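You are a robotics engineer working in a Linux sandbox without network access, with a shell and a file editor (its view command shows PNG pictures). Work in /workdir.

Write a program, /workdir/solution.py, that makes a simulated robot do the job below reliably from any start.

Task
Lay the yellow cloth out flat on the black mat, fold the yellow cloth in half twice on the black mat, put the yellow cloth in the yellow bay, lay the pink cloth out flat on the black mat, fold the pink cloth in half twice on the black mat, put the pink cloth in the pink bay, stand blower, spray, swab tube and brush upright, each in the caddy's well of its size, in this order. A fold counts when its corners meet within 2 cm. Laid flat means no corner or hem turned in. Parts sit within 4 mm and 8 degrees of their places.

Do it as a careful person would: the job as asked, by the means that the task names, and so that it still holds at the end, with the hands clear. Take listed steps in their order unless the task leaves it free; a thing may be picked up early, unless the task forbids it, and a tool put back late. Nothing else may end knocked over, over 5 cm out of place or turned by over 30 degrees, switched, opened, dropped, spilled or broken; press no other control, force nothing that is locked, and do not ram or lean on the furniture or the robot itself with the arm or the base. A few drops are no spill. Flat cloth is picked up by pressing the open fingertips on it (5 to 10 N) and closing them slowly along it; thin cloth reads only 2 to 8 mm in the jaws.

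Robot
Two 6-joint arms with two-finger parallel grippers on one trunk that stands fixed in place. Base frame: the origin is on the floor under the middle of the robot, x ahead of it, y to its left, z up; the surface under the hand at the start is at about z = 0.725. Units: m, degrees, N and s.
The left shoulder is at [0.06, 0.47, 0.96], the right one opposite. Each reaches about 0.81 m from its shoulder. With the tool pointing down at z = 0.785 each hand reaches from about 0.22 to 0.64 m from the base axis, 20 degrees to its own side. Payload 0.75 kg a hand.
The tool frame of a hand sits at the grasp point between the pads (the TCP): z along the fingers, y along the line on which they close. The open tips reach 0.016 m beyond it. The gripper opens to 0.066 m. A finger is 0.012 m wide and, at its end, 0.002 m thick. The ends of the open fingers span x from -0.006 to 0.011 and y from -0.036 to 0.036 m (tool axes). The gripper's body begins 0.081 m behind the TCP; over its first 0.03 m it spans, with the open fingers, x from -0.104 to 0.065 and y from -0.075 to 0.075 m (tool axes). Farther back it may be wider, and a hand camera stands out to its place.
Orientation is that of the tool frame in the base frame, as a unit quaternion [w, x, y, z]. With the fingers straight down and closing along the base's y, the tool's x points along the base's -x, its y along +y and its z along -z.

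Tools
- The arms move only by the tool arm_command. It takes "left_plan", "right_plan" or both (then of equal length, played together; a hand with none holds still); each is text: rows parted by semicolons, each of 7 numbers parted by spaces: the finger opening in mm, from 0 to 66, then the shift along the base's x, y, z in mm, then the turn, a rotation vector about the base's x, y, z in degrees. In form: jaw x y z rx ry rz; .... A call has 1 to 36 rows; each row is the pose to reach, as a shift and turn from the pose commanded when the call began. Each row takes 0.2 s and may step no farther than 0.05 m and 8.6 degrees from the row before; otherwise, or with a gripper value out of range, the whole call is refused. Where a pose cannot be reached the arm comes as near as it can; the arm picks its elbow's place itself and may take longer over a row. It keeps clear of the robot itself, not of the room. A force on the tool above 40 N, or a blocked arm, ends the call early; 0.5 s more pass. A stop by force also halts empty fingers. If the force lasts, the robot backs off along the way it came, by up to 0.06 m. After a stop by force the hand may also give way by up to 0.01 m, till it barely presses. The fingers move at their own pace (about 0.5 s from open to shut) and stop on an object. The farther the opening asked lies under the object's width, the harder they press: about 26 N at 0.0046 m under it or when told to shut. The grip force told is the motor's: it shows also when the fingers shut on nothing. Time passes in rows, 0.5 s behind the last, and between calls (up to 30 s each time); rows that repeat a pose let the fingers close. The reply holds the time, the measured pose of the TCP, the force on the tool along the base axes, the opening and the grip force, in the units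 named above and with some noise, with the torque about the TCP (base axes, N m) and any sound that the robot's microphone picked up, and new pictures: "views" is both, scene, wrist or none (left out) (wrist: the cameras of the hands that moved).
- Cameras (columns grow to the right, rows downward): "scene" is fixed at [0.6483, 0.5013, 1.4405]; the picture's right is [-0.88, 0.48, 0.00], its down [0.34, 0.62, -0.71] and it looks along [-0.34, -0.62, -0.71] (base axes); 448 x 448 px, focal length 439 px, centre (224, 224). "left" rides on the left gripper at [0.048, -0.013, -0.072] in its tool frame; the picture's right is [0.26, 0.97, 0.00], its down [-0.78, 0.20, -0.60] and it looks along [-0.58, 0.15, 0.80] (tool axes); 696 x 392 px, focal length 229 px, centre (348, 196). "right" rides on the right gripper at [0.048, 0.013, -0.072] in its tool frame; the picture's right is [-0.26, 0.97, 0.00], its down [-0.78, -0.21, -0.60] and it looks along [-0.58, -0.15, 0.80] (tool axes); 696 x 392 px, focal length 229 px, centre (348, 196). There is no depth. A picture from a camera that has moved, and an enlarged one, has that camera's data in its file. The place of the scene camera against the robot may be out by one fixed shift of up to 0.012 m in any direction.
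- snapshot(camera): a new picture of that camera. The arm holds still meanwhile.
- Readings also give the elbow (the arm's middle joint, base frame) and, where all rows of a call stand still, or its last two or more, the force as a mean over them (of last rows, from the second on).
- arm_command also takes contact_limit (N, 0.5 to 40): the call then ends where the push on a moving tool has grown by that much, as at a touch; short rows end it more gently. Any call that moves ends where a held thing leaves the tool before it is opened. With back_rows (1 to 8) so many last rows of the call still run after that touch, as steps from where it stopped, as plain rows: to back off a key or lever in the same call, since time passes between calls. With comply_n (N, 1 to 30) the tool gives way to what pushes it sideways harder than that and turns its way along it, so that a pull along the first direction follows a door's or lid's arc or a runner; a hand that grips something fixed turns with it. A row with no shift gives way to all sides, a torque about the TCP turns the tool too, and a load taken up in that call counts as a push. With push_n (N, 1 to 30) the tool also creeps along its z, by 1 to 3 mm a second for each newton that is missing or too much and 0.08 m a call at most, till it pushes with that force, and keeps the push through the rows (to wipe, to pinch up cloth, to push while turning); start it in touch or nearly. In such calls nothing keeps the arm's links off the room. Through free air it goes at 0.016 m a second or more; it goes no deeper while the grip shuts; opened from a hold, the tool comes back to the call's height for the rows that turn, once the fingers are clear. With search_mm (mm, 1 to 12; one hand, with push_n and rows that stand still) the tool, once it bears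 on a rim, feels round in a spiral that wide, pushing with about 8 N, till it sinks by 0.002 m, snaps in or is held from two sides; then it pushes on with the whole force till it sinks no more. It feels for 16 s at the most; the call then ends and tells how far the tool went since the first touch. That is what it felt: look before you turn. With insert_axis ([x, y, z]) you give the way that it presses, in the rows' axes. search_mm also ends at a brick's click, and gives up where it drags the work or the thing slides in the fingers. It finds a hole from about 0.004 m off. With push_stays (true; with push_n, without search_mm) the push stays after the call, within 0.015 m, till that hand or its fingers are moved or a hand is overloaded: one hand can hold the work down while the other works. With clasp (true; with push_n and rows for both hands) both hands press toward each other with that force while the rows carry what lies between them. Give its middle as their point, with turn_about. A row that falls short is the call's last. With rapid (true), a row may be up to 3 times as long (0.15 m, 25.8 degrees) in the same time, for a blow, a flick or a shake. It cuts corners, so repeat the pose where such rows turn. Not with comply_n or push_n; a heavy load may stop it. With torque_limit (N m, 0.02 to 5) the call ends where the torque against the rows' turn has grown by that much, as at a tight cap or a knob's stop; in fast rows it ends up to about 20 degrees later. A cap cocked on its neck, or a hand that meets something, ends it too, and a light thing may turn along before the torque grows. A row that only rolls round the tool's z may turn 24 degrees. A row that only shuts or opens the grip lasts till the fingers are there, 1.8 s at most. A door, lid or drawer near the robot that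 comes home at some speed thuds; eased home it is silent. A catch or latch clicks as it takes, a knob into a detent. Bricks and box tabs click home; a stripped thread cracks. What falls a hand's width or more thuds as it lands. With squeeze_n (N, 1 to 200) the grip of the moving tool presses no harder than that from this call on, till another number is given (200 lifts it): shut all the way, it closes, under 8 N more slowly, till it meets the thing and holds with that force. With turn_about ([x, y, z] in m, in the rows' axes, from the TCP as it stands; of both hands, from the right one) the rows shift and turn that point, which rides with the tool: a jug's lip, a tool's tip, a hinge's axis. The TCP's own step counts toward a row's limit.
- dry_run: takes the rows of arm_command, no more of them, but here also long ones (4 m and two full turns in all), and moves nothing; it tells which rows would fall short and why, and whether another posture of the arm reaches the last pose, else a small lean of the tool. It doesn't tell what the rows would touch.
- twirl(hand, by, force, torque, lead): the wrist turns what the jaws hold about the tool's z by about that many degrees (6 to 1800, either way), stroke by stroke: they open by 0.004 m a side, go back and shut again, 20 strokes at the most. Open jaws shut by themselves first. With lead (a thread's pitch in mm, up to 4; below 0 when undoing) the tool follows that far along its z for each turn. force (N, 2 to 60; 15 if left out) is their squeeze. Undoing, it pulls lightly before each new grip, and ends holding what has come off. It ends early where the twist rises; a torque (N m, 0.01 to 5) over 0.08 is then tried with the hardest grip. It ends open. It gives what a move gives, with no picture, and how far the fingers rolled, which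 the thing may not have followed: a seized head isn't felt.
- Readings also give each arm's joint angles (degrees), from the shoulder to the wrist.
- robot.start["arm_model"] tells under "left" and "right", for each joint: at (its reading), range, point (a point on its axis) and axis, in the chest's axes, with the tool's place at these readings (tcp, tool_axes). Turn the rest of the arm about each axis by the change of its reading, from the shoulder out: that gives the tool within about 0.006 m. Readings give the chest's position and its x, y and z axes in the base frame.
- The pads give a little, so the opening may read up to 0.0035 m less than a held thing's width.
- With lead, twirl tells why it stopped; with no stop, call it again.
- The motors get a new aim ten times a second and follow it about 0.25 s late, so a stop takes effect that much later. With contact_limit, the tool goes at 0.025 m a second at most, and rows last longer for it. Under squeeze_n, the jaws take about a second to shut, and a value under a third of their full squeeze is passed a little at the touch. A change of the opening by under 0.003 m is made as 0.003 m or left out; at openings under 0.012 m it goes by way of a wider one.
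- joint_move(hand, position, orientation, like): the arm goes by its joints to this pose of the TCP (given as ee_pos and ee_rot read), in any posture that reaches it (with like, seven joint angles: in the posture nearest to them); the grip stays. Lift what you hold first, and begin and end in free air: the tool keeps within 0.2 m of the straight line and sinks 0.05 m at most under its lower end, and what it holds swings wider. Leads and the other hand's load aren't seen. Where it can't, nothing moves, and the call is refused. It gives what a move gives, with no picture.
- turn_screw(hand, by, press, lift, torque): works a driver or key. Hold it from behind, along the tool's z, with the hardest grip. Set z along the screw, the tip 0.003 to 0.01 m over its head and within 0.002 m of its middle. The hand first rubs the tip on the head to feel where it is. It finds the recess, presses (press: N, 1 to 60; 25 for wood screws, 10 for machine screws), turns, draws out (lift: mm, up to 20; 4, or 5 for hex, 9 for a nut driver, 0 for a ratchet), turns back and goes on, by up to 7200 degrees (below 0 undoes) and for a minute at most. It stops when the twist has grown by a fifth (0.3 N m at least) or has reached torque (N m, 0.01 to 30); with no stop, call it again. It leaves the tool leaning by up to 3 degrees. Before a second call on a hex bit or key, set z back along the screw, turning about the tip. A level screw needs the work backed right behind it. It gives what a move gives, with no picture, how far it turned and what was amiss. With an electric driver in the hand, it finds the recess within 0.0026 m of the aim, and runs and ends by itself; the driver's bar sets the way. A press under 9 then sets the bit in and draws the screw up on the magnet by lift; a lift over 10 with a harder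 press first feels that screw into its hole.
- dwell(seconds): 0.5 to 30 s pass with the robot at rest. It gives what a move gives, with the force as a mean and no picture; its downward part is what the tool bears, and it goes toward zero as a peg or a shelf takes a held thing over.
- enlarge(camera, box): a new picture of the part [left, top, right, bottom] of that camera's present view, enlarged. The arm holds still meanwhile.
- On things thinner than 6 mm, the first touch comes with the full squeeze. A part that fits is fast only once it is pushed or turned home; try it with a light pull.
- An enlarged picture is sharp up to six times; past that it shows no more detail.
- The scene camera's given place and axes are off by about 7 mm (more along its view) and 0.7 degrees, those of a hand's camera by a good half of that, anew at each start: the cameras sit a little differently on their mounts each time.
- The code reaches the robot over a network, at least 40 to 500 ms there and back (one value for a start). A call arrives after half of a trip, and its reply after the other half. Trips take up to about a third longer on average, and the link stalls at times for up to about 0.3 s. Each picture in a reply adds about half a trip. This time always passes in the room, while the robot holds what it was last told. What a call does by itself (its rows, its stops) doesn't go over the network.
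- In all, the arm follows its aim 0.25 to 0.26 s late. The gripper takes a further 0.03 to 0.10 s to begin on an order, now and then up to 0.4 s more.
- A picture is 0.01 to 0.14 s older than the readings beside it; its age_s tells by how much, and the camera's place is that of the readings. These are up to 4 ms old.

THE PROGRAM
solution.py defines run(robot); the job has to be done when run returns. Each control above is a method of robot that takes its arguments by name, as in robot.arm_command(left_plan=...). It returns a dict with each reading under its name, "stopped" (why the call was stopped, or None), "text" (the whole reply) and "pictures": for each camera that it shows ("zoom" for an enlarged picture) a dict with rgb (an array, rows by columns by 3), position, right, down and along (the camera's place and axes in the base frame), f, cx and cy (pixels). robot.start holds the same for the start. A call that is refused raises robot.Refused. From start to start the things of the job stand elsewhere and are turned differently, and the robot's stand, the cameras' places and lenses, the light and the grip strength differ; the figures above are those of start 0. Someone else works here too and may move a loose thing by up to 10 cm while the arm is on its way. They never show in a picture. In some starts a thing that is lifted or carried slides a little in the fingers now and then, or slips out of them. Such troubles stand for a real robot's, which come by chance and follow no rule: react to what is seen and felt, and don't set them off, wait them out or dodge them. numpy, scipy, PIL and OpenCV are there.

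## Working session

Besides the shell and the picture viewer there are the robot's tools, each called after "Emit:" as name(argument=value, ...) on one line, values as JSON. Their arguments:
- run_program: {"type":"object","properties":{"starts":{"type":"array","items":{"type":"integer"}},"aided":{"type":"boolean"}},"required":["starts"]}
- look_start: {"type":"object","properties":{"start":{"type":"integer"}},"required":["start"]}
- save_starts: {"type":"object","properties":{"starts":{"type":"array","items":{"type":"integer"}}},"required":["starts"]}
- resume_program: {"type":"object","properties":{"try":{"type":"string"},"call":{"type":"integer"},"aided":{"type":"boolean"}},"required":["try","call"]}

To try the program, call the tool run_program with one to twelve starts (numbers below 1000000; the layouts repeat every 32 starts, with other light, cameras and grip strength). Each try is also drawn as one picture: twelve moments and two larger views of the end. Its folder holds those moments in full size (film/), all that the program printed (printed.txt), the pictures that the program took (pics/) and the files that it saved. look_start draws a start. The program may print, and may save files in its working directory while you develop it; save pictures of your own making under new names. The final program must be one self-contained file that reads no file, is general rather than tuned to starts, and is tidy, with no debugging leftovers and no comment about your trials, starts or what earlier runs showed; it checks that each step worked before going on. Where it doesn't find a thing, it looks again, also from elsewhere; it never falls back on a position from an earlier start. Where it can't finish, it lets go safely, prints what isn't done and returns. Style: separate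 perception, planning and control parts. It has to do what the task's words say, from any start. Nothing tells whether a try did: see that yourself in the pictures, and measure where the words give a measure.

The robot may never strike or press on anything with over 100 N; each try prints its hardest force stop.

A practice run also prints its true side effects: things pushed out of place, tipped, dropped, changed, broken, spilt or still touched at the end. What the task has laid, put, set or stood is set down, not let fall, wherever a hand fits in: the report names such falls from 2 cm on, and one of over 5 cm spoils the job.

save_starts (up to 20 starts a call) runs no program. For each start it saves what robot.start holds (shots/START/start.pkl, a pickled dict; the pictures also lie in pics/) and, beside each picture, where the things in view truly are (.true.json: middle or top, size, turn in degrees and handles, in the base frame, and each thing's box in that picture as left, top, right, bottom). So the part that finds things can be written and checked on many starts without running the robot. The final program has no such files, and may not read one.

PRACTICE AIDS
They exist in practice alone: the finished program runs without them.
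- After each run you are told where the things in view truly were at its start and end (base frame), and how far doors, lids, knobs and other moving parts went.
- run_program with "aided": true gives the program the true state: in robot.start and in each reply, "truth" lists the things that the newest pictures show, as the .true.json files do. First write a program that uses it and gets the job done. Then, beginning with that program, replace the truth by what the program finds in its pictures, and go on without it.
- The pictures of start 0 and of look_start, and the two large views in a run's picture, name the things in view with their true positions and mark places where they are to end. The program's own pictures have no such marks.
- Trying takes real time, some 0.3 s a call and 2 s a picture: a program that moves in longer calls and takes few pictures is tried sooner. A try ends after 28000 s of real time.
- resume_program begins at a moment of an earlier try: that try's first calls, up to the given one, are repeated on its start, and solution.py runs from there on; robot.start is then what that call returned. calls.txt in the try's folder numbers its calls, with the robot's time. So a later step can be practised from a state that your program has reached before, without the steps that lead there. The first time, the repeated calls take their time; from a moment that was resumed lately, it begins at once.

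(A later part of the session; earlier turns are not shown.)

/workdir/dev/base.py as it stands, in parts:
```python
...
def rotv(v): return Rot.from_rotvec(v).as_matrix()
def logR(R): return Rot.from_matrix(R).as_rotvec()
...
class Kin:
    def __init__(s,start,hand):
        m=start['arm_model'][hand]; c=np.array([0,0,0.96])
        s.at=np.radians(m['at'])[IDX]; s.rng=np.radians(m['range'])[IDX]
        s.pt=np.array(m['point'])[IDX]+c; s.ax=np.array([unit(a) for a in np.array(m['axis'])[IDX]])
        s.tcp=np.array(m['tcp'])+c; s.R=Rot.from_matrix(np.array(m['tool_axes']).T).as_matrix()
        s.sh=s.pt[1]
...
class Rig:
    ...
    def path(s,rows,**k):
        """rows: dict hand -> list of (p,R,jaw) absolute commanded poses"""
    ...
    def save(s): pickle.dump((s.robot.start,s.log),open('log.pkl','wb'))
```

Emit:
run_program(starts=[0,32,14], aided=true)

```text
start 0: the program ran to its end; ended at 146 s after 55 calls; force stops 0; side effects: none; picture: runs/004_start0/film.png
truly, at the start (base frame, m): yellow cloth middle [0.483, 0.14, 0.74], its own corners [[0.381, 0.099, 0.726], [0.451, 0.147, 0.726], [0.557, 0.076, 0.727], [0.478, 0.23, 0.727]], 29% lying open; black mat top [0.45, -0.1, 0.727], turned -90.0 degrees; yellow bay top [0.396, -0.37, 0.729], turned -90.0 degrees; pink cloth middle [0.42, 0.263, 0.741], its own corners [[0.429, 0.337, 0.726], [0.504, 0.282, 0.726], [0.403, 0.32, 0.729], [0.329, 0.294, 0.726]], 27% lying open; pink bay top [0.564, -0.37, 0.729], turned -90.0 degrees; air blower middle [0.353, -0.566, 0.777], turned 75.0 degrees; screen spray middle [0.422, -0.59, 0.777], turned 162.0 degrees; swab tube middle [0.586, -0.548, 0.764], turned 168.0 degrees; dusting brush middle [0.493, -0.572, 0.769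], turned -78.0 degrees; cleaning caddy middle [0.48, -0.396, 0.739], turned -90.0 degrees
truly, at the end (base frame, m): yellow cloth middle [0.483, 0.14, 0.74], its own corners [[0.381, 0.099, 0.726], [0.451, 0.147, 0.726], [0.557, 0.076, 0.727], [0.478, 0.23, 0.727]], 29% lying open; black mat top [0.45, -0.1, 0.727], turned -90.0 degrees; yellow bay top [0.396, -0.37, 0.729], turned -90.0 degrees; pink cloth middle [0.42, 0.263, 0.741], its own corners [[0.429, 0.337, 0.726], [0.504, 0.282, 0.726], [0.403, 0.32, 0.729], [0.329, 0.294, 0.726]], 27% lying open; pink bay top [0.564, -0.37, 0.729], turned -90.0 degrees; air blower middle [0.353, -0.566, 0.777], turned 75.0 degrees; screen spray middle [0.422, -0.59, 0.777], turned 162.0 degrees; swab tube middle [0.586, -0.548, 0.764], turned 168.0 degrees; dusting brush middle [0.493, -0.572, 0.769], turned -78.0 degrees; cleaning caddy middle [0.48, -0.396, 0.739], turned -90.0 degrees
 -0.2 -0.1]
right 20 [-1.8 -0.3 -5.6] [-0.5  0.2  0.4] [2.3, 1.8, -0.6] [0.  0.2 0.2]
right 21 [ 0.2 -0.5 -3.1] [-0.8  0.1  0.4] [-4.7, -2.3, -2.2] [-0.1 -0.3  0.1]
right 22 [ 1.2 -1.3  2.2] [ 0.4 -0.3 -0.7] [0.1, 0.5, 1.8] [-0.1  0.3  0.5]
right 23 [ 3.4  2.5 -5.5] [-1.1 -0.  -0.1] [2.3, 2.3, 0.1] [ 0.5 -0.2  0.5]
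right 24 [ 1.8  0.2 -1.6] [-1.  -0.6  0.1] [-3.5, -4.4, -0.8] [ 0.4 -0.3  0.1]
right 25 [ 1.8  1.9 -5.4] [-0.6  0.3 -0.1] [2.2, 1.1, -0.4] [ 0.2 -0.2  0.2]
right 26 [ 0.8 -1.8 -2.3] [ 0.1  0.4 -0.6] [-3.0, -2.5, -0.5] [0.2 0.  0.4]
left 1 [-2.7  5.6  2.2] [ 0.1  0.6 -0.1] [-1.9, 2.6, -0.4] [-0.3  0.2  0. ]
left 2 [-0.4 10.3 -2.8] [ 0.2  0.3 -0.5] [-3.0, 4.3, 1.0] [0.3 0.1 0.3]
left 3 [ 4.1  2.9 -5.2] [0.4 0.5 0.5] [1.5, -3.1, -0.3] [ 0.3  0.  -0.4]
left 4 [-4.6  1.4  3.2] [ 0.  -0.6 -0.2] [-0.7, 1.1, 0.8] [-0.1 -0.2 -0.5]
left 5 [-0.8  6.3  0.9] [-0.2  0.5  0.7] [-2.1, 3.4, -0.1] [-0.1  0.2 -0.2]
left 6 [-1.8 -1.6  1.8] [-0.2  1.5 -0.7] [1.2, -2.5, 1.1] [0.2 0.2 0. ]
left 7 [1.8 4.1 1.2] [ 0.3  0.6 -0.2] [-2.4, 6.0, -1.0] [-0.3 -0.3 -0.8]
left 8 [-1.3  5.1  0.9] [-0.2  0.  -0.4] [-2.7, 6.6, -0.2] [ 0.1 -0.2 -0.1]
left 9 [-3.1 -0.1 -0.7] [-0.1  2.4 -0.9] [1.9, -1.9, -0.4] [0.3 0.1 0.4]
left 10 [1.5 2.9 0.9] [-0.1  0.6 -0.3] [-2.5, 4.3, -0.7] [ 0.2  0.3 -0.2]
left 11 [ 0.3 -2.4 -3.3] [ 0.8 -0.4 -0.2] [0.8, -2.2, 1.0] [0.2 0.1 0.5]
left 12 [0.4 6.1 0.3] [-0.1  0.3  0.7] [-1.2, 3.8, -0.4] [-0.2 -0.2  0. ]
left 13 [-3.9  1.6 -3.9] [ 0.3  0.2 -0.5] [-2.3, 4.4, -0.9] [0.1 0.  0.2]
left 14 [-2.1 -1.8 -2.7] [-0.3  0.9 -0. ] [1.7, -2.2, 0.2] [0.  0.  0.2]
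left 15 [-5.1  2.9  0.4] [-0.2  0.4 -0.5] [-3.3, 2.2, -2.3] [ 0.1  0.3 -0.2]
left 16 [-1.5 -1.5  6.9] [-0.4 -0.7  0.1] [1.1, -0.9, 1.1] [-0.3  0.1 -0.2]
left 17 [-6.   0.9  0.4] [-0.   2.3 -0.3] [-5.0, 3.6, -0.4] [0.1 0.2 0.1]
left 18 [ 1.7  4.3 -4.7] [ 0.4  2.  -0. ] [3.1, -2.9, 0.5] [-0.3 -0.2 -0.1]
left 19 [-0.1  2.9 -2.1] [ 0.2  1.4 -0.5] [2.2, -2.8, 0.2] [ 0.  -0.1  0. ]
left 20 [-2.6  1.3 -1. ] [-0.1  0.7 -1. ] [-3.1, 4.7, -2.3] [ 0.1 -0.1 -0.3]
left 21 [ -2.8   4.7 -11.2] [ 0.4  0.7 -0.1] [2.2, -2.7, -1.1] [-0.2 -0.2  0.4]
left 22 [  0.7   2.6 -11.7] [0.9 1.4 0.5] [0.1, -0.1, -1.3] [-0.2 -0.2  0.3]
left 23 [-3.5 -3.4 -0.4] [-0.2  1.1 -0.5] [1.1, -2.0, 0.2] [ 0.1 -0.2  0.3]
left 24 [-0.5  6.5  0.5] [0.  1.2 0.5] [-2.8, 4.0, -0.3] [-0.3 -0.3 -0.6]
left 25 [-2.2  2.1 -6.4] [ 0.6  1.4 -0. ] [1.8, -4.3, -0.4] [-0.   0.1 -0.3]
left 26 [-5.5 -1.1 -6.3] [ 0.5  0.8 -1. ] [1.2, -2.6, -0.7] [-0.2 -0.   0.2]

start 32: the program ran to its end; ended at 146 s after 55 calls; force stops 0; side effects: none; picture: runs/004_start32/film.png
truly, at the start (base frame, m): yellow cloth middle [0.483, 0.14, 0.74], its own corners [[0.381, 0.099, 0.726], [0.451, 0.147, 0.726], [0.557, 0.076, 0.727], [0.478, 0.23, 0.727]], 29% lying open; black mat top [0.45, -0.1, 0.727], turned -90.0 degrees; yellow bay top [0.396, -0.37, 0.729], turned -90.0 degrees; pink cloth middle [0.42, 0.263, 0.741], its own corners [[0.429, 0.337, 0.726], [0.504, 0.282, 0.726], [0.403, 0.32, 0.729], [0.329, 0.294, 0.726]], 27% lying open; pink bay top [0.564, -0.37, 0.729], turned -90.0 degrees; air blower middle [0.353, -0.566, 0.777], turned 75.0 degrees; screen spray middle [0.422, -0.59, 0.777], turned 162.0 degrees; swab tube middle [0.586, -0.548, 0.764], turned 168.0 degrees; dusting brush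 middle [0.493, -0.572, 0.769], turned -78.0 degrees; cleaning caddy middle [0.48, -0.396, 0.739], turned -90.0 degrees
truly, at the end (base frame, m): yellow cloth middle [0.483, 0.14, 0.74], its own corners [[0.381, 0.099, 0.726], [0.451, 0.147, 0.726], [0.557, 0.076, 0.727], [0.478, 0.23, 0.727]], 29% lying open; black mat top [0.45, -0.1, 0.727], turned -90.0 degrees; yellow bay top [0.396, -0.37, 0.729], turned -90.0 degrees; pink cloth middle [0.42, 0.263, 0.741], its own corners [[0.429, 0.337, 0.726], [0.504, 0.282, 0.726], [0.403, 0.32, 0.729], [0.329, 0.294, 0.726]], 27% lying open; pink bay top [0.564, -0.37, 0.729], turned -90.0 degrees; air blower middle [0.353, -0.566, 0.777], turned 75.0 degrees; screen spray middle [0.422, -0.59, 0.777], turned 162.0 degrees; swab tube middle [0.586, -0.548, 0.764], turned 168.0 degrees; dusting brush middle [0.493, -0.572, 0.769], turned -78.0 degrees; cleaning caddy middle [0.48, -0.396, 0.739], turned -90.0 degrees
-0.2  0.3]
right 20 [-3.4  1.4 -6.7] [-0.7  0.7  0.6] [2.3, 1.4, -1.2] [0.3 0.2 0.4]
right 21 [-2.2  6.2 -3.7] [-0.7  0.   0.8] [-4.8, -2.1, -2.0] [-0.2 -0.1 -0.2]
right 22 [ 0.7 -4.  -0.2] [ 0.4  0.  -0.6] [1.2, 0.5, 0.4] [-0.3  0.1 -0. ]
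right 23 [ 4.7  1.1 -8.4] [-0.9  0.3 -0.2] [2.9, 1.5, -0.1] [-0.1  0.  -0. ]
right 24 [-2.  -2.5  0.1] [-0.9 -0.2  0.4] [-2.5, -5.0, -1.2] [-0.   0.1 -0. ]
right 25 [ 3.9  1.7 -5. ] [-0.8  0.7 -0.3] [3.0, 2.1, 0.0] [-0.1  0.4  0.2]
right 26 [-0.8 -3.  -2.8] [ 0.   0.6 -0.5] [-4.5, -3.2, -0.7] [-0.5  0.5  0.4]
left 1 [-2.4  5.2  2.7] [-0.   0.6 -0.4] [-2.0, 2.3, -0.5] [ 0.1 -0.1  0.5]
left 2 [-1.6  8.8 -1.2] [ 0.1  0.3 -0.2] [-1.5, 4.3, 1.1] [ 0.2  0.4 -0.2]
left 3 [-0.8  1.2 -5.2] [0.1 0.9 0.5] [2.7, -2.7, 0.0] [ 0.4  0.4 -0.2]
left 4 [-3.5  0.1  3.3] [ 0.2 -0.5  0. ] [-0.9, 0.9, 0.8] [ 0.1 -0.   0. ]
left 5 [0.  5.6 3.4] [-0.1  0.6  0.9] [-2.2, 3.6, -0.8] [ 0.3  0.4 -0.3]
left 6 [-0.5 -3.9  4.6] [-0.6  1.5 -0.5] [1.9, -3.0, 1.0] [ 0.2  0.2 -0.2]
left 7 [-1.2  3.  -2.9] [ 0.2  0.4 -0.6] [-1.7, 5.8, -1.8] [-0.3 -0.1  0.4]
left 8 [ 1.  -0.5  3.4] [-0.1  0.  -0.2] [-0.4, 1.7, -0.8] [-0.   0.   0.4]
left 9 [-1.8 -2.9  0.1] [-0.   2.1 -0.8] [3.0, -1.2, -0.1] [-0.3 -0.3 -0.3]
left 10 [0.4 2.4 0.6] [-0.2  0.5 -0.2] [-1.7, 4.7, -1.4] [-0.2 -0.3  0.2]
left 11 [ 0.8 -1.1 -0.1] [ 1.  -0.5  0.4] [1.9, -1.9, -0.4] [-0.3 -0.2  0.6]
left 12 [1.7 3.5 2.3] [0.  0.4 0.6] [-1.3, 2.4, 0.4] [-0.4 -0.1  0.3]
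left 13 [-3.6  3.4  0.1] [ 0.2 -0.3 -0.8] [-2.0, 4.4, -1.0] [ 0.1 -0.2  0.2]
left 14 [1.  1.9 1.8] [-0.3  1.1  0.2] [1.5, -2.4, 0.1] [-0.2 -0.4 -0.2]
left 15 [-4.4 -1.3  0.3] [-0.3  0.3 -0.4] [-3.0, 1.9, -1.1] [ 0.1 -0.4  0.6]
left 16 [4.1 2.1 8.1] [-0.7 -0.8  0.4] [0.8, -0.9, 0.7] [-0.1  0.1 -0.3]
left 17 [-4.2  0.9 -0.5] [-0.2  2.1 -0.1] [-1.6, 0.6, 1.3] [-0.  -0.3 -0.1]
left 18 [ 2.1 -2.1 -5.4] [ 0.4  2.3 -0.5] [3.5, -3.8, -0.1] [0.8 0.1 0.1]
left 19 [ 3.5 -1.5 -4. ] [-0.   1.5 -0.2] [2.3, -3.8, -0.3] [-0.5  0.2  0.2]
left 20 [ 0.1 -2.1 -0.5] [-0.1  0.8 -1.2] [-3.2, 4.5, -1.5] [ 0.1  0.4 -0.7]
left 21 [-2.5  1.4 -7.2] [ 0.5  0.8 -0.3] [1.7, -3.4, -0.7] [0.2 0.1 0.4]
left 22 [ -0.9   2.1 -15.7] [0.8 1.7 0.6] [-0.8, -0.5, -1.6] [-0.2 -0.1  0. ]
left 23 [-2.8 -2.6  1.2] [-0.2  0.7 -0.2] [1.5, -3.1, 0.6] [ 0.1  0.1 -0.4]
left 24 [0.2 1.6 2.3] [-0.   1.1  0.4] [-2.3, 4.9, -1.2] [-0.1  0.1 -0.1]
left 25 [ 0.3  0.8 -3.3] [ 0.5  1.6 -0. ] [2.3, -3.6, -0.2] [0.4 0.2 0.2]
left 26 [-0.9 -0.4 -4.8] [ 0.3  0.8 -0.8] [2.7, -2.9, -0.1] [0.4 0.1 0.4]

start 14: the program ran to its end; ended at 139 s after 55 calls; force stops 0; side effects: none; picture: runs/004_start14/film.png
truly, at the start (base frame, m): yellow cloth middle [0.483, 0.09, 0.74], its own corners [[0.381, 0.049, 0.726], [0.451, 0.097, 0.726], [0.557, 0.026, 0.727], [0.478, 0.18, 0.727]], 29% lying open; black mat top [0.45, -0.15, 0.727], turned -90.0 degrees; yellow bay top [0.396, -0.42, 0.729], turned -90.0 degrees; pink cloth middle [0.42, 0.213, 0.741], its own corners [[0.429, 0.287, 0.726], [0.504, 0.232, 0.726], [0.403, 0.27, 0.729], [0.329, 0.244, 0.726]], 27% lying open; pink bay top [0.564, -0.42, 0.729], turned -90.0 degrees; air blower middle [0.364, -0.61, 0.777], turned 153.0 degrees;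 screen spray middle [0.648, -0.592, 0.777], turned 15.0 degrees; swab tube middle [0.426, -0.605, 0.764], turned 116.0 degrees; dusting brush middle [0.484, -0.608, 0.769], turned -99.0 degrees; cleaning caddy middle [0.48, -0.446, 0.739], turned -90.0 degrees
truly, at the end (base frame, m): yellow cloth middle [0.483, 0.09, 0.74], its own corners [[0.381, 0.049, 0.726], [0.451, 0.097, 0.726], [0.557, 0.026, 0.727], [0.478, 0.18, 0.727]], 29% lying open; black mat top [0.45, -0.15, 0.727], turned -90.0 degrees; yellow bay top [0.396, -0.42, 0.729], turned -90.0 degrees; pink cloth middle [0.42, 0.213, 0.741], its own corners [[0.429, 0.287, 0.726], [0.504, 0.232, 0.726], [0.403, 0.27, 0.729], [0.329, 0.244, 0.726]], 27% lying open; pink bay top [0.564, -0.42, 0.729], turned -90.0 degrees; air blower middle [0.364, -0.61, 0.777], turned 153.0 degrees; screen spray middle [0.648, -0.592, 0.777], turned 15.0 degrees; swab tube middle [0.426, -0.605, 0.764], turned 116.0 degrees; dusting brush middle [0.484, -0.608, 0.769], turned -99.0 degrees; array drive middle [0.365, 0.423, 0.783], turned -90.0 degrees; array drive middle [0.365, 0.451, 0.783], turned -90.0 degrees; array drive middle [0.365, 0.479, 0.783], turned -90.0 degrees; array drive middle [0.365, 0.507, 0.783], turned -90.0 degrees; memory module middle [0.484, 0.409, 0.748], turned -90.0 degrees; drive rack middle [0.365, 0.465, 0.74], turned -90.0 degrees; boot stick middle [0.52, 0.408, 0.753], turned -90.0 degrees
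-0.2]
right 20 [-3.8 -0.2 -6.5] [-0.8  0.5  0.6] [2.5, 2.1, -0.8] [ 0.4 -0.2 -0.2]
right 21 [-2.6  1.6 -2.3] [-1.1  0.1  0.7] [-4.3, -1.7, -2.0] [ 0.  -0.2 -0.4]
right 22 [ 1.4 -1.   0.5] [ 0.1 -0.3 -0.6] [0.4, -0.2, 0.3] [-0.2 -0.1 -0.4]
right 23 [ 3.6 -2.2 -6.4] [-1.3  0.5 -0.3] [2.1, 2.1, 0.6] [ 0.4 -0.2  0. ]
right 24 [ 3.4 -4.3 -1.8] [-0.9 -0.4  0.1] [-2.8, -3.9, -1.1] [-0.1 -0.  -0.3]
right 25 [ 1.7 -4.7 -6.7] [-1.1  0.5  0.1] [2.9, 1.7, -0.1] [ 0.1 -0.3  0.3]
right 26 [-0.4 -5.6 -1.8] [-0.2  0.1 -0.7] [-2.9, -2.5, 0.2] [ 0.1 -0.1 -0. ]
left 1 [-3.1  0.7  1.6] [-0.   0.6 -0.3] [-2.5, 2.9, -0.1] [-0.4  0.1 -0.4]
left 2 [-0.3  2.9 -0.9] [-0.1  0.2 -0.3] [-1.1, 1.3, 0.0] [-0.5 -0.3 -0.4]
left 3 [ 0.7  1.2 -6.7] [0.5 1.  0.3] [1.3, -3.5, -0.5] [0.3 0.3 0.2]
left 4 [-1.6  1.2  4.4] [-0.  -0.4  0.1] [-0.4, 1.5, 0.3] [-0.3 -0.3 -0. ]
left 5 [-0.4  5.8  3.3] [-0.3  0.9  0.6] [-2.0, 3.8, 0.2] [ 0.4 -0.4  0.5]
left 6 [-2.7 -2.2  4.1] [ 0.1  1.9 -0.5] [1.0, -1.3, 0.6] [-0.2  0.1 -0.4]
left 7 [ 1.3  0.8 -3. ] [ 0.3  0.8 -0.3] [-2.2, 3.1, -0.1] [0.4 0.4 0.5]
left 8 [-0.3  1.5  1.1] [-0.1  0.4  0.2] [-2.6, 3.9, -0.1] [-0.2  0.1 -0.2]
left 9 [-1.8 -0.3 -0.9] [ 0.5  2.4 -0.9] [1.8, -2.1, -0.6] [-0.1 -0.3  0.5]
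left 10 [0.5 0.1 2.6] [-0.1  0.8  0. ] [-1.3, 1.4, -0.6] [ 0.7  0.4 -0.5]
left 11 [ 1.3 -1.9 -1.6] [ 0.7 -0.1  0.1] [2.3, -3.0, 1.2] [-0.2 -0.1 -0.2]
left 12 [3.  3.8 1.7] [-0.2  0.6  0.5] [-1.2, 2.7, 0.5] [-0.1  0.2  0.1]
left 13 [-0.1  0.2  0.1] [ 0.1  0.3 -0.6] [-2.5, 4.7, -1.2] [0.3 0.1 0. ]
left 14 [ 2.8 -2.8 -3.2] [-0.3  1.5  0.1] [3.0, -2.4, -0.2] [-0.1  0.  -0.4]
left 15 [-1.4  1.4  3. ] [-0.4  1.  -0.6] [-2.8, 2.0, -1.6] [-0.2 -0.1  0.1]
left 16 [-1.1 -2.6  6.4] [-0.6 -0.3 -0. ] [0.4, -0.7, 0.4] [-0.2  0.1  0. ]
left 17 [-4.8  0.3  2.1] [ 0.3  2.5 -0.3] [-2.8, 3.7, 0.2] [ 0.1  0.4 -0.4]
left 18 [-2.4 -0.9 -5.7] [ 0.5  2.4 -0.2] [2.5, -2.4, 0.1] [-0.1 -0.2  0.2]
left 19 [ 2.5 -1.9 -4.9] [ 0.5  1.9 -0.2] [2.5, -2.7, 0.1] [-0.6  0.1 -0.3]
left 20 [-1.2 -4.   2.7] [-0.5  0.7 -0.8] [-0.9, 1.3, -0.4] [0.1 0.2 0.3]
left 21 [-2.8  0.9 -6.3] [ 0.5  1.2 -0.2] [2.8, -3.4, -1.4] [-0.2  0.1 -0.4]
left 22 [  4.2  -1.1 -10.7] [0.9 1.8 0.3] [-0.9, 1.2, -2.0] [-0.1  0.2 -0. ]
left 23 [ 0.8 -5.8  2.6] [-0.2  1.3 -0.3] [1.3, -2.5, 0.0] [-0.3 -0.2 -0.3]
left 24 [1. 2. 0.] [0.1 1.2 0.7] [-3.1, 4.4, -0.8] [-0.   0.1  0.2]
left 25 [ 1.  -1.  -6.1] [ 0.7  2.  -0.2] [2.1, -3.0, 0.1] [ 0.5  0.3 -0.4]
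left 26 [-2.3 -0.6 -4.3] [ 0.4  1.5 -0.9] [1.2, -1.9, -1.3] [-0.2  0.   0.1]
```

```bash
cd /workdir; cat > dev/ov.py <<'E'
import sys; sys.path.insert(0,'dev')
from base import *
import cv2
from PIL import Image
st,log=pickle.load(open(sys.argv[1]+'/log.pkl','rb'))
def proj(c,P):
    d=np.asarray(P)-c['position']; z=d@c['along']
    return np.stack([c['cx']+c['f']*(d@c['right'])/z,c['cy']+c['f']*(d@c['down'])/z],-1)
def rect(c,s,z): return np.array([[c[0]+a*s[0]/2,c[1]+b*s[1]/2,z] for a,b in[(-1,-1),(1,-1),(1,1),(-1,1)]])
ims=[]
for n,k,r,cmd in log[1:]:
    for h,c in r.get('pictures',{}).items():
        if h=='scene': continue
        im=c['rgb'].copy()
        for P in (rect((0.45,-0.1),(0.306,0.326),0.727),rect((0.396,-0.37),(0.164,0.164),0.729),rect((0.564,-0.37),(0.164,0.164),0.729)):
            for i in range(4):
                L=np.linspace(P[i],P[(i+1)%4],60); L=L[(L-c['position'])@c['along']>0.02]
                for u in proj(c,L): cv2.circle(im,(int(u[0]),int(u[1])),1,(0,255,0),-1)
        ims.append(im)
ims=ims[0:4]+ims[26:28]
Image.fromarray(np.vstack([np.hstack(ims[i*2:i*2+2]) for i in range(3)])).save('view/a.png')
E
python3 dev/ov.py runs/004_start0
```

```text
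(no output)
```

View /workdir/view/a.png

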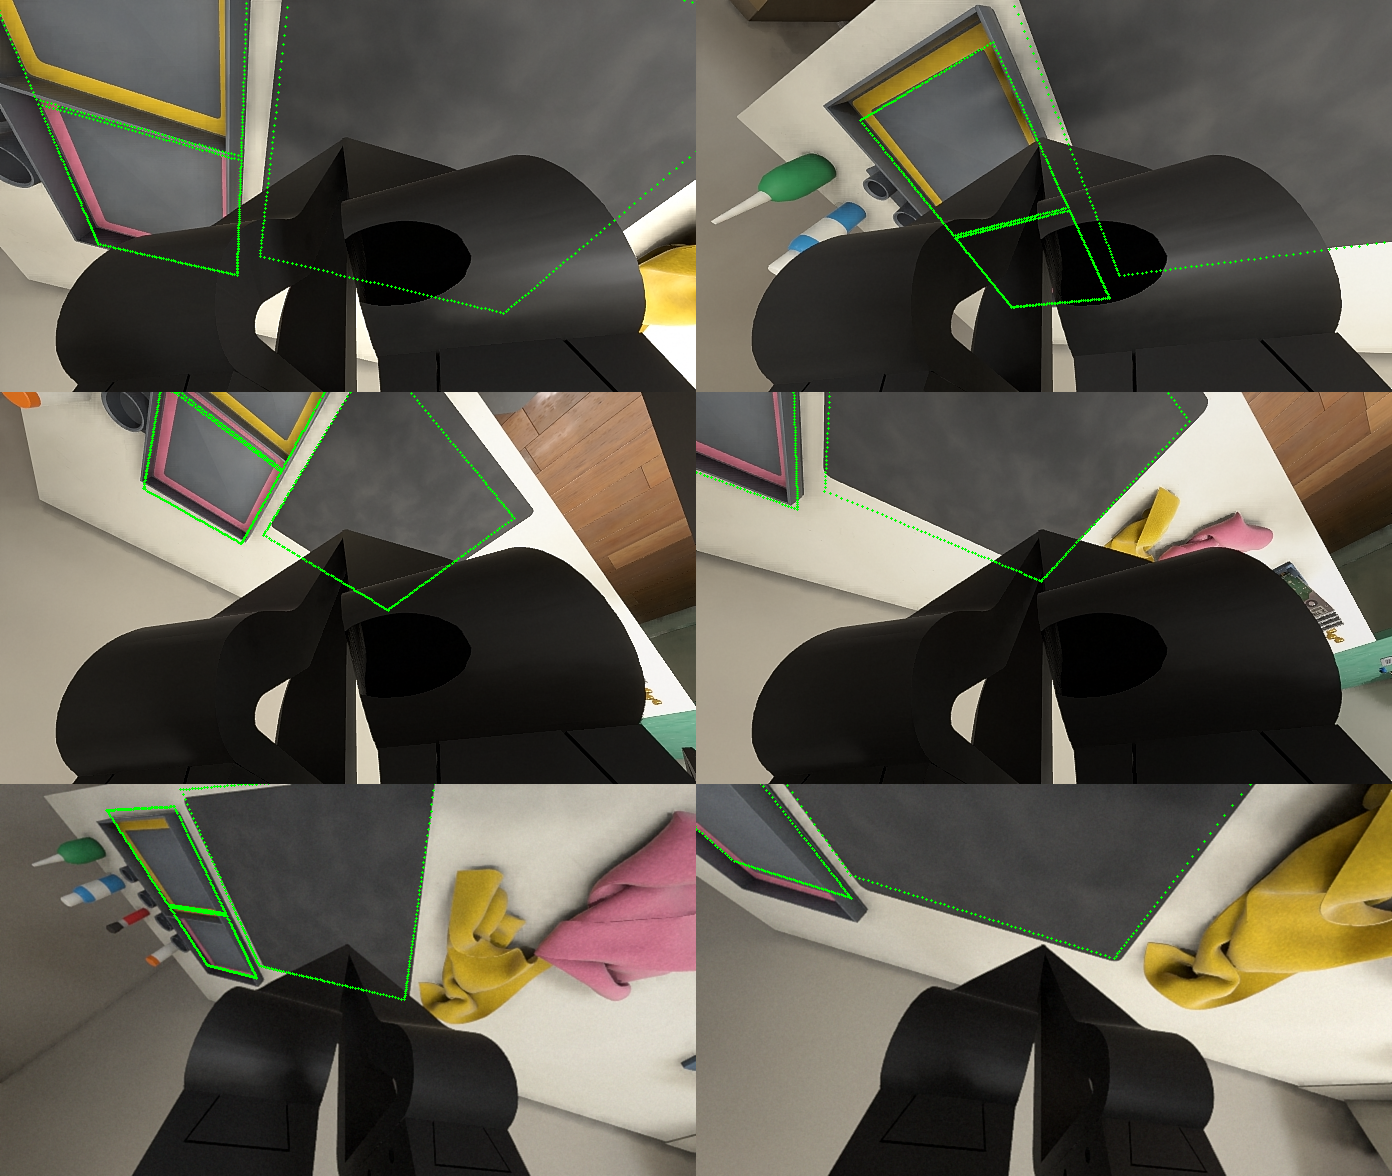

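```bash
cd /workdir; cat > dev/pnp.py <<'E'
import sys; sys.path.insert(0,'dev')
from base import *
import cv2
from PIL import Image
from scipy.ndimage import map_coordinates
from scipy.optimize import least_squares
np.set_printoptions(precision=2,suppress=True,linewidth=200)
def camR(c): return Rot.from_matrix(np.stack([c['right'],c['down'],c['along']],1)).as_matrix()
def proj(c,p,R,P):
    d=(P-p)@R; z=np.maximum(d[:,2],1e-3)
    return np.stack([c['cx']-.5+c['f']*d[:,0]/z,c['cy']-.5+c['f']*d[:,1]/z],-1),d[:,2]
def edges(c,s,z,kind,cut=0.015,n=40):
    out=[]
    for ax in(0,1):
        for sg in(-1,1):
            t=np.linspace(-s[1-ax]/2+cut,s[1-ax]/2-cut,n); P=np.zeros((n,3)); P[:,ax]=c[ax]+sg*s[ax]/2; P[:,1-ax]=c[1-ax]+t; P[:,2]=z
            N=np.zeros((n,3)); N[:,ax]=sg; Tn=np.zeros((n,3)); Tn[:,1-ax]=1
            out.append((P,N,Tn,np.full(n,kind)))
    return out
def model(off,inner=0.134):
    E=edges(np.array([0.45,-0.1])+off,(0.306,0.326),0.727,0)+edges(np.array([0.396,-0.37])+off,(inner,inner),0.7292,1,0.012,14)+edges(np.array([0.564,-0.37])+off,(inner,inner),0.7292,2,0.012,14)
    return [np.concatenate(x) for x in zip(*E)]
def chans(rgb):
    f=cv2.GaussianBlur(rgb.astype(np.float32),(0,0),0.7); s=f.sum(2)+20
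    return [f.mean(2),(np.minimum(f[...,0],f[...,1])-f[...,2]),(f[...,0]-f[...,1])]
def search(c,p,R,M,ch,mask,rng):
    P,N,Tn,K=M
    u,z=proj(c,p,R,P); t=proj(c,p,R,P+Tn*1e-3)[0]-u; n0=proj(c,p,R,P+N*1e-3)[0]-u
    n=np.stack([t[:,1],-t[:,0]],1); n/=np.linalg.norm(n,axis=1,keepdims=True)+1e-9; n*=np.sign((n*n0).sum(1))[:,None]
    s=np.arange(-rng-2,rng+2.01,0.5); U=u[:,None]+n[:,None]*s[None,:,None]
    bad=map_coordinates(mask.astype(np.float32),[U[...,1],U[...,0]],order=0,cval=1)>0
    V=np.zeros(bad.shape)
    for k in range(3): V[K==k]=map_coordinates(ch[k],[U[K==k][...,1],U[K==k][...,0]],order=1,mode='nearest')
    G=V[:,4:]-V[:,:-4]; B=bad[:,4:]|bad[:,:-4]; G[B]=0
    i=G.argmax(1); r=np.arange(len(i)); ok=(z>0.03)&(G[r,i]>np.array([25,15,12])[K])&(i>0)&(i<G.shape[1]-1)
    i=np.clip(i,1,G.shape[1]-2); a,b,d=G[r,i-1],G[r,i],G[r,i+1]; ok&=(a>0)&(d>0)
    off=s[2:-2][i]+0.5*0.5*(a-d)/np.minimum(a-2*b+d,-1e-6)
    return ok,u+n*off[:,None],n
def fit(c,M,mask):
    p0=c['position']; R0=camR(c); x=np.zeros(6); ch=chans(c['rgb'])
    for rng in(25,12,6,3,2):
        ok,u,n=search(c,p0+x[:3],rotv(x[3:])@R0,M,ch,mask,rng)
        def f(x): return np.r_[((proj(c,p0+x[:3],rotv(x[3:])@R0,M[0][ok])[0]-u[ok])*n[ok]).sum(1),x[:3]/0.05,x[3:]/0.3]
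        S=least_squares(f,x,loss='cauchy',f_scale=max(rng/6,0.4),x_scale=[.01]*3+[.03]*3); x=S.x
    cov=np.linalg.inv(S.jac.T@S.jac)*0.3**2*4
    return x,cov,ok,u,n,S.fun[:-6]
if __name__=='__main__':
  out={}
  for run,off in (('004_start0',(0,0)),('004_start32',(0,0)),('004_start14',(0,-0.05))):
    st,log=pickle.load(open(f'runs/{run}/log.pkl','rb')); M=model(np.array(off),float(sys.argv[1]))
    for h in('right','left'):
        L=[(r,cmd) for n,k,r,cmd in log if h in r.get('pictures',{})]
        mx=np.percentile([r['pictures'][h]['rgb'].mean(2) for r,_ in L],92,axis=0); mask=cv2.dilate((mx<75).astype(np.uint8),np.ones((7,7)))>0
        res=[];ims=[]
        for r,cmd in L:
            c=r['pictures'][h]; x,cov,ok,u,n,e=fit(c,M,mask)
            res.append(dict(r={k:v for k,v in r.items() if k!='pictures'},c={k:v for k,v in c.items() if k!='rgb'},x=x,cov=cov,P=M[0][ok],u=u[ok],n=n[ok],e=e,K=M[3][ok],N=M[1][ok],cmd=cmd[h]))
            if run=='004_start0' and h=='right': print(h,x[:3]*1000,np.degrees(x[3:]),'sd',np.sqrt(np.diag(cov))[:3]*1000,ok.sum(),'%.2f'%np.median(abs(e)),[ '%.2f'%np.median(e[M[3][ok]==k]) for k in range(3) if (M[3][ok]==k).any()])
        out[run,h]=(res,st['arm_model'])
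  pickle.dump(out,open('dev/pnp.pkl','wb'))
E
python3 dev/pnp.py 0.134
```

```text
right [ 4.28  7.78 -8.56] [-1.82 -2.44  1.04] sd [0.61 0.26 0.2 ] 70 0.06 ['-0.02', '-0.00', '-0.03']
right [ 5.01  2.25 -8.99] [-2.22 -2.3   1.3 ] sd [2.07 0.56 1.31] 46 0.04 ['0.02', '0.01']
right [10.57 15.24 -5.03] [-2.27 -1.93 -0.31] sd [1.5  1.01 0.68] 154 0.16 ['-0.09', '-1.28', '-0.09']
right [ -3.13  18.91 -11.23] [-2.15 -3.79 -0.8 ] sd [2.07 1.94 0.96] 84 0.08 ['-0.01', '-0.16']
right [  2.96   6.4  -10.4 ] [-2.2  -2.54  0.88] sd [0.86 0.28 0.14] 88 0.07 ['0.01', '-0.10', '-0.14']
right [  6.55   4.55 -11.11] [-1.68 -2.71 -0.37] sd [1.48 0.84 0.54] 132 0.19 ['-0.01', '-0.05', '0.40']
right [ 4.41  9.11 -9.55] [-2.39 -2.72 -0.31] sd [1.04 0.66 0.3 ] 139 0.09 ['-0.04', '-0.13', '-0.52']
right [ 7.17  7.38 -4.08] [-0.84 -1.85  1.47] sd [0.51 0.33 0.43] 102 0.08 ['-0.01', '-0.17', '0.12']
right [ 4.42  7.63 -9.11] [-2.63 -2.51  0.34] sd [1.1  0.32 0.38] 71 0.16 ['-0.05', '-0.19']
right [ 5.95  3.18 -6.09] [-0.05 -1.87  1.41] sd [0.49 0.84 0.38] 68 0.05 ['0.01', '0.01']
right [ 4.58  5.86 -8.07] [-2.02 -2.25  1.12] sd [0.98 0.27 0.37] 61 0.05 ['-0.01', '-0.01', '0.02']
right [  3.46  11.1  -17.16] [-2.38 -3.26  0.29] sd [0.8  0.69 1.63] 174 0.17 ['-0.09', '-0.39', '-0.05']
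right [ 4.74  3.28 -8.63] [-2.06 -2.22  0.61] sd [15.94 16.27 16.84] 35 0.04 ['-0.00']
right [ 2.5  14.54 -5.28] [-2.51 -2.3  -0.52] sd [1.64 0.99 0.66] 107 0.13 ['-0.01', '0.02']
right [  0.57   0.8  -12.27] [-2.55 -2.7   0.28] sd [2.67 0.63 0.44] 52 0.05 ['-0.01', '0.01']
right [  6.46  -0.96 -10.54] [-1.31 -2.81  0.54] sd [0.99 0.69 0.38] 138 0.15 ['-0.11', '0.01', '-0.05']
right [  5.51   3.25 -11.71] [-1.42 -2.67 -0.54] sd [1.06 0.55 0.64] 119 0.10 ['0.01', '0.02']
right [ 6.98 12.12  2.03] [-3.06  0.4   0.74] sd [1.25 0.51 0.64] 84 0.13 ['-0.05', '-0.02', '-0.07']
right [  4.58  11.43 -10.91] [-2.35 -2.67  0.54] sd [1.48 0.98 1.44] 142 0.25 ['-0.09', '-1.19', '-0.27']
right [ 4.15  4.88 -8.64] [-1.97 -2.25  1.01] sd [0.67 0.25 0.25] 71 0.05 ['0.01', '-0.02', '-0.01']
right [  4.22   5.84 -12.72] [-3.09 -2.06 -0.85] sd [3.43 1.26 1.41] 150 0.18 ['-0.10', '-0.64', '-0.29']
right [ 8.71  9.36 -7.7 ] [-2.18 -1.81  0.41] sd [0.91 0.39 0.28] 87 0.21 ['-0.04', '-0.17']
right [ 9.21  4.52 -7.99] [-2.15 -1.7  -0.22] sd [2.83 1.01 1.02] 155 0.12 ['-0.06', '-0.66', '-0.10']
right [  2.51   1.57 -11.87] [-1.55 -3.52 -0.47] sd [2.09 1.21 0.89] 92 0.12 ['-0.02', '0.09']
right [ 5.68  5.12 -8.98] [-2.43 -2.38  0.57] sd [0.85 0.44 0.29] 106 0.09 ['-0.03', '-1.20', '0.03']
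right [ 3.56  8.94 -9.78] [-2.17 -2.81  0.25] sd [0.88 0.51 0.22] 128 0.13 ['-0.04', '-0.19', '-0.74']
```

```bash
cd /workdir; cat > dev/glob.py <<'E'
E
rm dev/glob.py; cat > dev/gfit.py <<'E'
import sys; sys.path.insert(0,'dev')
from pnp import *
D=pickle.load(open('dev/pnp.pkl','rb'))
# geometry first: per-image free pose + bay geometry
for key in D:
    res,am=D[key]
    def f(z):
        out=[]
        for i,d in enumerate(res):
            x=z[7+6*i:13+6*i]; P=d['P'].copy()
            for k in(1,2):
                m=d['K']==k; P[m]+=d['N'][m]*z[k-1]+np.array([z[1+k],z[4],z[5]])
            c=d['c']; out.append(((proj(c,c['position']+x[:3],rotv(x[3:])@camR(c),P)[0]-d['u'])*d['n']).sum(1)); out.append(np.r_[x[:3]/0.05,x[3:]/0.3])
        return np.concatenate(out+[z[6:7]])
    z=np.r_[np.zeros(7),np.concatenate([d['x'] for d in res])]
    S=least_squares(f,z,loss='cauchy',f_scale=0.3,x_scale=0.01,max_nfev=25)
    print(key,S.x[:6]*1000,np.median(abs(S.fun)))
    for i,d in enumerate(res):
        d['x']=S.x[7+6*i:13+6*i]
        for k in(1,2):
            m=d['K']==k; d['P'][m]+=d['N'][m]*S.x[k-1]+np.array([S.x[1+k],S.x[4],S.x[5]])
pickle.dump(D,open('dev/pnp2.pkl','wb'))
E
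time python3 dev/gfit.py
```

```text
('004_start0', 'right') [ 0.08 -0.1   0.65 -1.43  3.24  0.66] 0.05152020145766647
('004_start0', 'left') [ 0.2  -0.9   0.88 -0.76  2.91  0.26] 0.0632869737976346
('004_start32', 'right') [ 0.13 -0.34  0.63 -1.3   2.9   0.74] 0.06860821734771506
('004_start32', 'left') [ 0.14 -0.76  0.79 -1.19  3.4   0.55] 0.05819952723381408
('004_start14', 'right') [-0.04 -0.49  0.49 -1.73  3.42  1.56] 0.0593689159233638
('004_start14', 'left') [ 0.1  -0.59  0.76 -1.24  3.76  0.35] 0.054255183816439845
real	1m22.507s
user	1m38.778s
sys	0m0.235s
```

```bash
cd /workdir; cat > dev/gfit2.py <<'E'
import sys; sys.path.insert(0,'dev')
from pnp import *
D=pickle.load(open('dev/pnp.pkl','rb'))
def grav(k,q):
    p,R,J,P,A=k.fk(q,True)
    ms=[(0.8,(P[1]+P[2])/2,2),(0.6,(P[2]+P[3])/2,3),(0.45,(P[3]+P[4])/2,4),(0.35,(P[4]+P[5])/2,5),(0.7,p+R@[0.0,0,-0.09],6)]
    return np.array([sum(A[j]@np.cross(c-P[j],[0,0,-9.81*m]) for m,c,n in ms if n>j) for j in range(6)]),J,p,R
def prep(key):
    res,am=D[key]; h=key[1]; k=Kin({'arm_model':am},h); qp=None
    for d in res:
        q=np.radians(d['r'][h+'_joint angles'])[IDX]; d['q']=q
        d['tau'],d['J'],d['p'],d['R']=grav(k,q); d['dir']=np.sign(q-qp) if qp is not None else np.zeros(6); qp=q
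        d['Rc']=camR(d['c'])
    return res
def campose(d,z):
    dq=z[0:6]+z[6:12]*d['tau']+z[12:18]*np.tanh(d['tau']/0.05)+z[18:24]*d['dir']
    t=d['J']@dq; c=d['c']; Q=rotv(t[3:])
    p=d['p']+t[:3]+Q@(c['position']-d['p']+d['R']@z[24:27])+z[30:33]
    return p,Q@rotv(d['R']@z[27:30])@d['Rc'],t
def resid(res,z):
    out=[]
    for d in res:
        p,R,_=campose(d,z); P=d['P'].copy(); g=z[33:]
        m=d['K']==0; P[m]+=d['N'][m]*[g[0],g[1],0]
        for k in(1,2):
            m=d['K']==k; P[m]+=d['N'][m]*g[2]+np.array([g[2+k],g[5],g[6]])
        out.append(((proj(d['c'],p,R,P)[0]-d['u'])*d['n']).sum(1))
    return out
if __name__=='__main__':
  for key in D:
    res=prep(key)
    for name,on in (('off',[0]),('off+grav',[0,1]),('off+grav+play',[0,1,2]),('all',[0,1,2,3])):
        sd=np.r_[np.concatenate([np.full(6,0.05 if i in on else 1e-7) for i in range(4)]),[.01]*3,[.02]*3,[.005]*3,[.005]*7]
        S=least_squares(lambda y:np.r_[np.concatenate(resid(res,y*sd)),y],np.zeros(40),loss='soft_l1',f_scale=0.5,max_nfev=15); z=S.x*sd
        print(key,name,'med %.2f p90 %.2f'%tuple(np.percentile(abs(S.fun[:-40]),[50,90])))
    print('  off',np.degrees(z[:6]),'k',np.degrees(z[6:12]),'play',np.degrees(z[12:18]),'dir',np.degrees(z[18:24]))
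    print('  mount',z[24:27]*1000,np.degrees(z[27:30]),'base',z[30:33]*1000,'geo',z[33:]*1000)
E
time python3 dev/gfit2.py
```

```text
('004_start0', 'right') off med 0.13 p90 0.34
('004_start0', 'right') off+grav med 0.13 p90 0.34
('004_start0', 'right') off+grav+play med 0.24 p90 0.63
('004_start0', 'right') all med 0.20 p90 0.49
  off [ 0.9   0.12 -0.15 -2.65 -0.44  0.99] k [ 0.    0.   -0.05  0.2  -0.13 -0.  ] play [ 0.    0.12 -0.15 -0.02  0.   -0.  ] dir [ 0.02 -0.01  0.01 -0.01  0.01  0.03]
  mount [-6.42 -2.09  5.26] [ 0.31 -0.34  0.16] base [-2.89  1.88 -1.35] geo [1.66 1.59 0.81 0.43 0.28 0.45 0.51]
('004_start0', 'left') off med 0.22 p90 0.54
('004_start0', 'left') off+grav med 0.21 p90 0.51
('004_start0', 'left') off+grav+play med 0.21 p90 0.51
('004_start0', 'left') all med 0.20 p90 0.50
  off [ 0.1  -0.09  0.26 -0.17 -1.38 -1.42] k [-0.    0.01 -0.02 -0.65 -0.07  0.05] play [-0.   -0.09  0.26  0.06  0.01  1.45] dir [ 0.   -0.01 -0.01 -0.01 -0.    0.01]
  mount [ 5.75  0.36 -3.03] [0.05 0.33 0.17] base [-0.95  1.91 -1.31] geo [ 1.28  2.27  0.75  0.43 -0.86  0.27  1.36]
('004_start32', 'right') off med 0.14 p90 0.36
('004_start32', 'right') off+grav med 0.29 p90 0.84
('004_start32', 'right') off+grav+play med 0.31 p90 0.90
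('004_start32', 'right') all med 0.19 p90 0.54
  off [ 1.19 -0.13 -0.04 -2.74 -0.79  0.47] k [ 0.    0.02  0.01  0.06  0.26 -0.  ] play [-0.   -0.13 -0.04  0.   -0.02 -0.  ] dir [ 0.   -0.02 -0.   -0.02  0.02 -0.  ]
  mount [5.6  4.56 0.15] [ 0.08 -0.15  0.04] base [-1.26  1.1  -0.3 ] geo [ 1.12  0.89  0.55  0.99  0.59  0.86 -0.07]
('004_start32', 'left') off med 0.22 p90 0.63
('004_start32', 'left') off+grav med 0.20 p90 0.58
('004_start32', 'left') off+grav+play med 0.20 p90 0.53
('004_start32', 'left') all med 0.20 p90 0.51
  off [ 0.05 -0.19  0.34 -0.22 -1.4  -2.  ] k [ 0.    0.02 -0.05 -1.03 -0.13 -0.04] play [ 0.   -0.19  0.34  0.09  0.06 -1.  ] dir [ 0.   -0.01 -0.01 -0.02  0.    0.  ]
  mount [ 2.76 -1.58 -0.14] [-0.4   0.06  0.06] base [-1.19  1.28 -2.72] geo [ 1.41  2.41  0.89  0.51 -0.6  -0.1   1.29]
('004_start14', 'right') off med 0.15 p90 0.44
('004_start14', 'right') off+grav med 0.13 p90 0.40
('004_start14', 'right') off+grav+play med 0.47 p90 1.25
('004_start14', 'right') all med 0.19 p90 0.55
  off [-0.82 -0.29  0.25  2.34 -0.   -1.72] k [-0.    0.02 -0.01 -0.01  0.04 -0.  ] play [ 0.   -0.29  0.25  0.01  0.01 -0.  ] dir [-0.03  0.01  0.01 -0.01  0.   -0.  ]
  mount [-4.59  0.28 -0.1 ] [ 0.01 -0.42 -0.3 ] base [ 0.7  -0.78  0.39] geo [ 1.19  1.13  0.67 -0.02  0.12  0.44 -0.11]
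('004_start14', 'left') off med 0.18 p90 0.50
('004_start14', 'left') off+grav med 0.18 p90 0.50
('004_start14', 'left') off+grav+play med 0.18 p90 0.49
('004_start14', 'left') all med 0.18 p90 0.49
  off [-0.41 -0.    0.08  1.61 -1.25 -0.86] k [ 0.    0.01  0.01 -0.36 -0.04  0.07] play [ 0.   -0.    0.08  0.02  0.01  4.7 ] dir [-0.01 -0.01 -0.01 -0.01  0.   -0.  ]
  mount [-2.76 -1.38  2.4 ] [-0.28  0.56  0.22] base [-1.68  3.23  0.77] geo [ 1.64  2.11  0.62  0.01 -1.15  1.03  0.74]
real	0m37.354s
user	1m5.092s
sys	0m0.176s
```

```bash
cd /workdir; cat > dev/fr.py <<'E'
import sys; sys.path.insert(0,'dev')
from gfit2 import *
import matplotlib
E
python3 -c "import matplotlib" 2>&1 | tail -1; cat > dev/fr.py <<'E'
import sys; sys.path.insert(0,'dev')
from gfit2 import *
for key in D:
    res=prep(key); k=Kin({'arm_model':D[key][1]},key[1])
    E=[];S=[];T=[];F=[];qp=None
    for d in res:
        qc,ok=k.ik(*d['cmd'],d['q'])
        qb,_=k.ik(*( (d['cmd'][0]*0.9+0.1*prev[0], rotv(0.1*logR(prev[1]@d['cmd'][1].T))@d['cmd'][1]) if qp is not None else d['cmd']),qc)
        if qp is not None: E.append(np.degrees(d['q']-qc)); S.append(np.degrees(qc-qb)); T.append(d['tau'])
        qp=qc; prev=d['cmd']
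    E,S,T=map(np.array,(E,S,T))
    print(key)
    for j in range(6):
        A=np.c_[np.ones(len(E)),np.clip(S[:,j]/0.3,-1,1),T[:,j]-T[:,j].mean()]; c=np.linalg.lstsq(A,E[:,j],rcond=None)[0]
        print('   j',j,'const,dir,tau',c,'raw sd %.2f res sd %.2f'%(E[:,j].std(),(E[:,j]-A@c).std()),'tau %.2f'%T[:,j].mean())
    if key[0]=='004_start32' and key[1]=='left':break
E
python3 dev/fr.py
```

```text
ModuleNotFoundError: No module named 'matplotlib'
('004_start0', 'right')
   j 0 const,dir,tau [ 0.03 -0.11  0.  ] raw sd 0.30 res sd 0.29 tau 0.00
   j 1 const,dir,tau [ 0.49 -0.69  0.21] raw sd 0.68 res sd 0.47 tau 8.85
   j 2 const,dir,tau [-0.02 -0.39 -1.07] raw sd 0.69 res sd 0.60 tau 4.47
   j 3 const,dir,tau [-0.25 -0.1  -2.24] raw sd 0.62 res sd 0.61 tau -0.00
   j 4 const,dir,tau [ 0.1  -0.02  0.22] raw sd 0.47 res sd 0.46 tau -0.01
   j 5 const,dir,tau [   0.13   -0.08 5635.94] raw sd 0.43 res sd 0.38 tau -0.00
('004_start0', 'left')
   j 0 const,dir,tau [-0.24 -0.17  0.  ] raw sd 0.40 res sd 0.37 tau 0.00
   j 1 const,dir,tau [-0.25 -0.77 -0.05] raw sd 1.11 res sd 0.78 tau 9.52
   j 2 const,dir,tau [ 0.9  -1.26 -2.8 ] raw sd 1.92 res sd 1.52 tau 4.87
   j 3 const,dir,tau [ 0.72 -0.09 -2.51] raw sd 0.87 res sd 0.84 tau -0.02
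   j 4 const,dir,tau [ 0.05 -0.2   2.1 ] raw sd 1.32 res sd 1.27 tau 0.27
   j 5 const,dir,tau [   -0.56    -0.04 -6388.39] raw sd 0.78 res sd 0.76 tau -0.00
('004_start32', 'right')
   j 0 const,dir,tau [ 0.01 -0.18  0.  ] raw sd 0.34 res sd 0.30 tau 0.00
   j 1 const,dir,tau [ 0.63 -0.81  0.22] raw sd 0.70 res sd 0.36 tau 8.86
   j 2 const,dir,tau [ 0.04 -0.47 -1.12] raw sd 0.77 res sd 0.66 tau 4.47
   j 3 const,dir,tau [-0.06 -0.12 -2.84] raw sd 0.50 res sd 0.49 tau -0.00
   j 4 const,dir,tau [-0.01  0.05 -0.  ] raw sd 0.41 res sd 0.40 tau -0.01
   j 5 const,dir,tau [   -0.03    -0.12 -1760.65] raw sd 0.33 res sd 0.29 tau -0.00
('004_start32', 'left')
   j 0 const,dir,tau [-0.24 -0.13  0.  ] raw sd 0.35 res sd 0.33 tau 0.00
   j 1 const,dir,tau [ 0.28 -0.91  0.34] raw sd 1.04 res sd 0.83 tau 9.55
   j 2 const,dir,tau [-0.25 -0.38  1.4 ] raw sd 1.88 res sd 1.80 tau 4.87
   j 3 const,dir,tau [ 0.69 -0.09 -2.56] raw sd 0.96 res sd 0.94 tau -0.01
   j 4 const,dir,tau [ 0.66 -0.34 -4.26] raw sd 1.20 res sd 1.08 tau 0.27
   j 5 const,dir,tau [  -0.44   -0.05 6058.04] raw sd 0.88 res sd 0.83 tau 0.00
```

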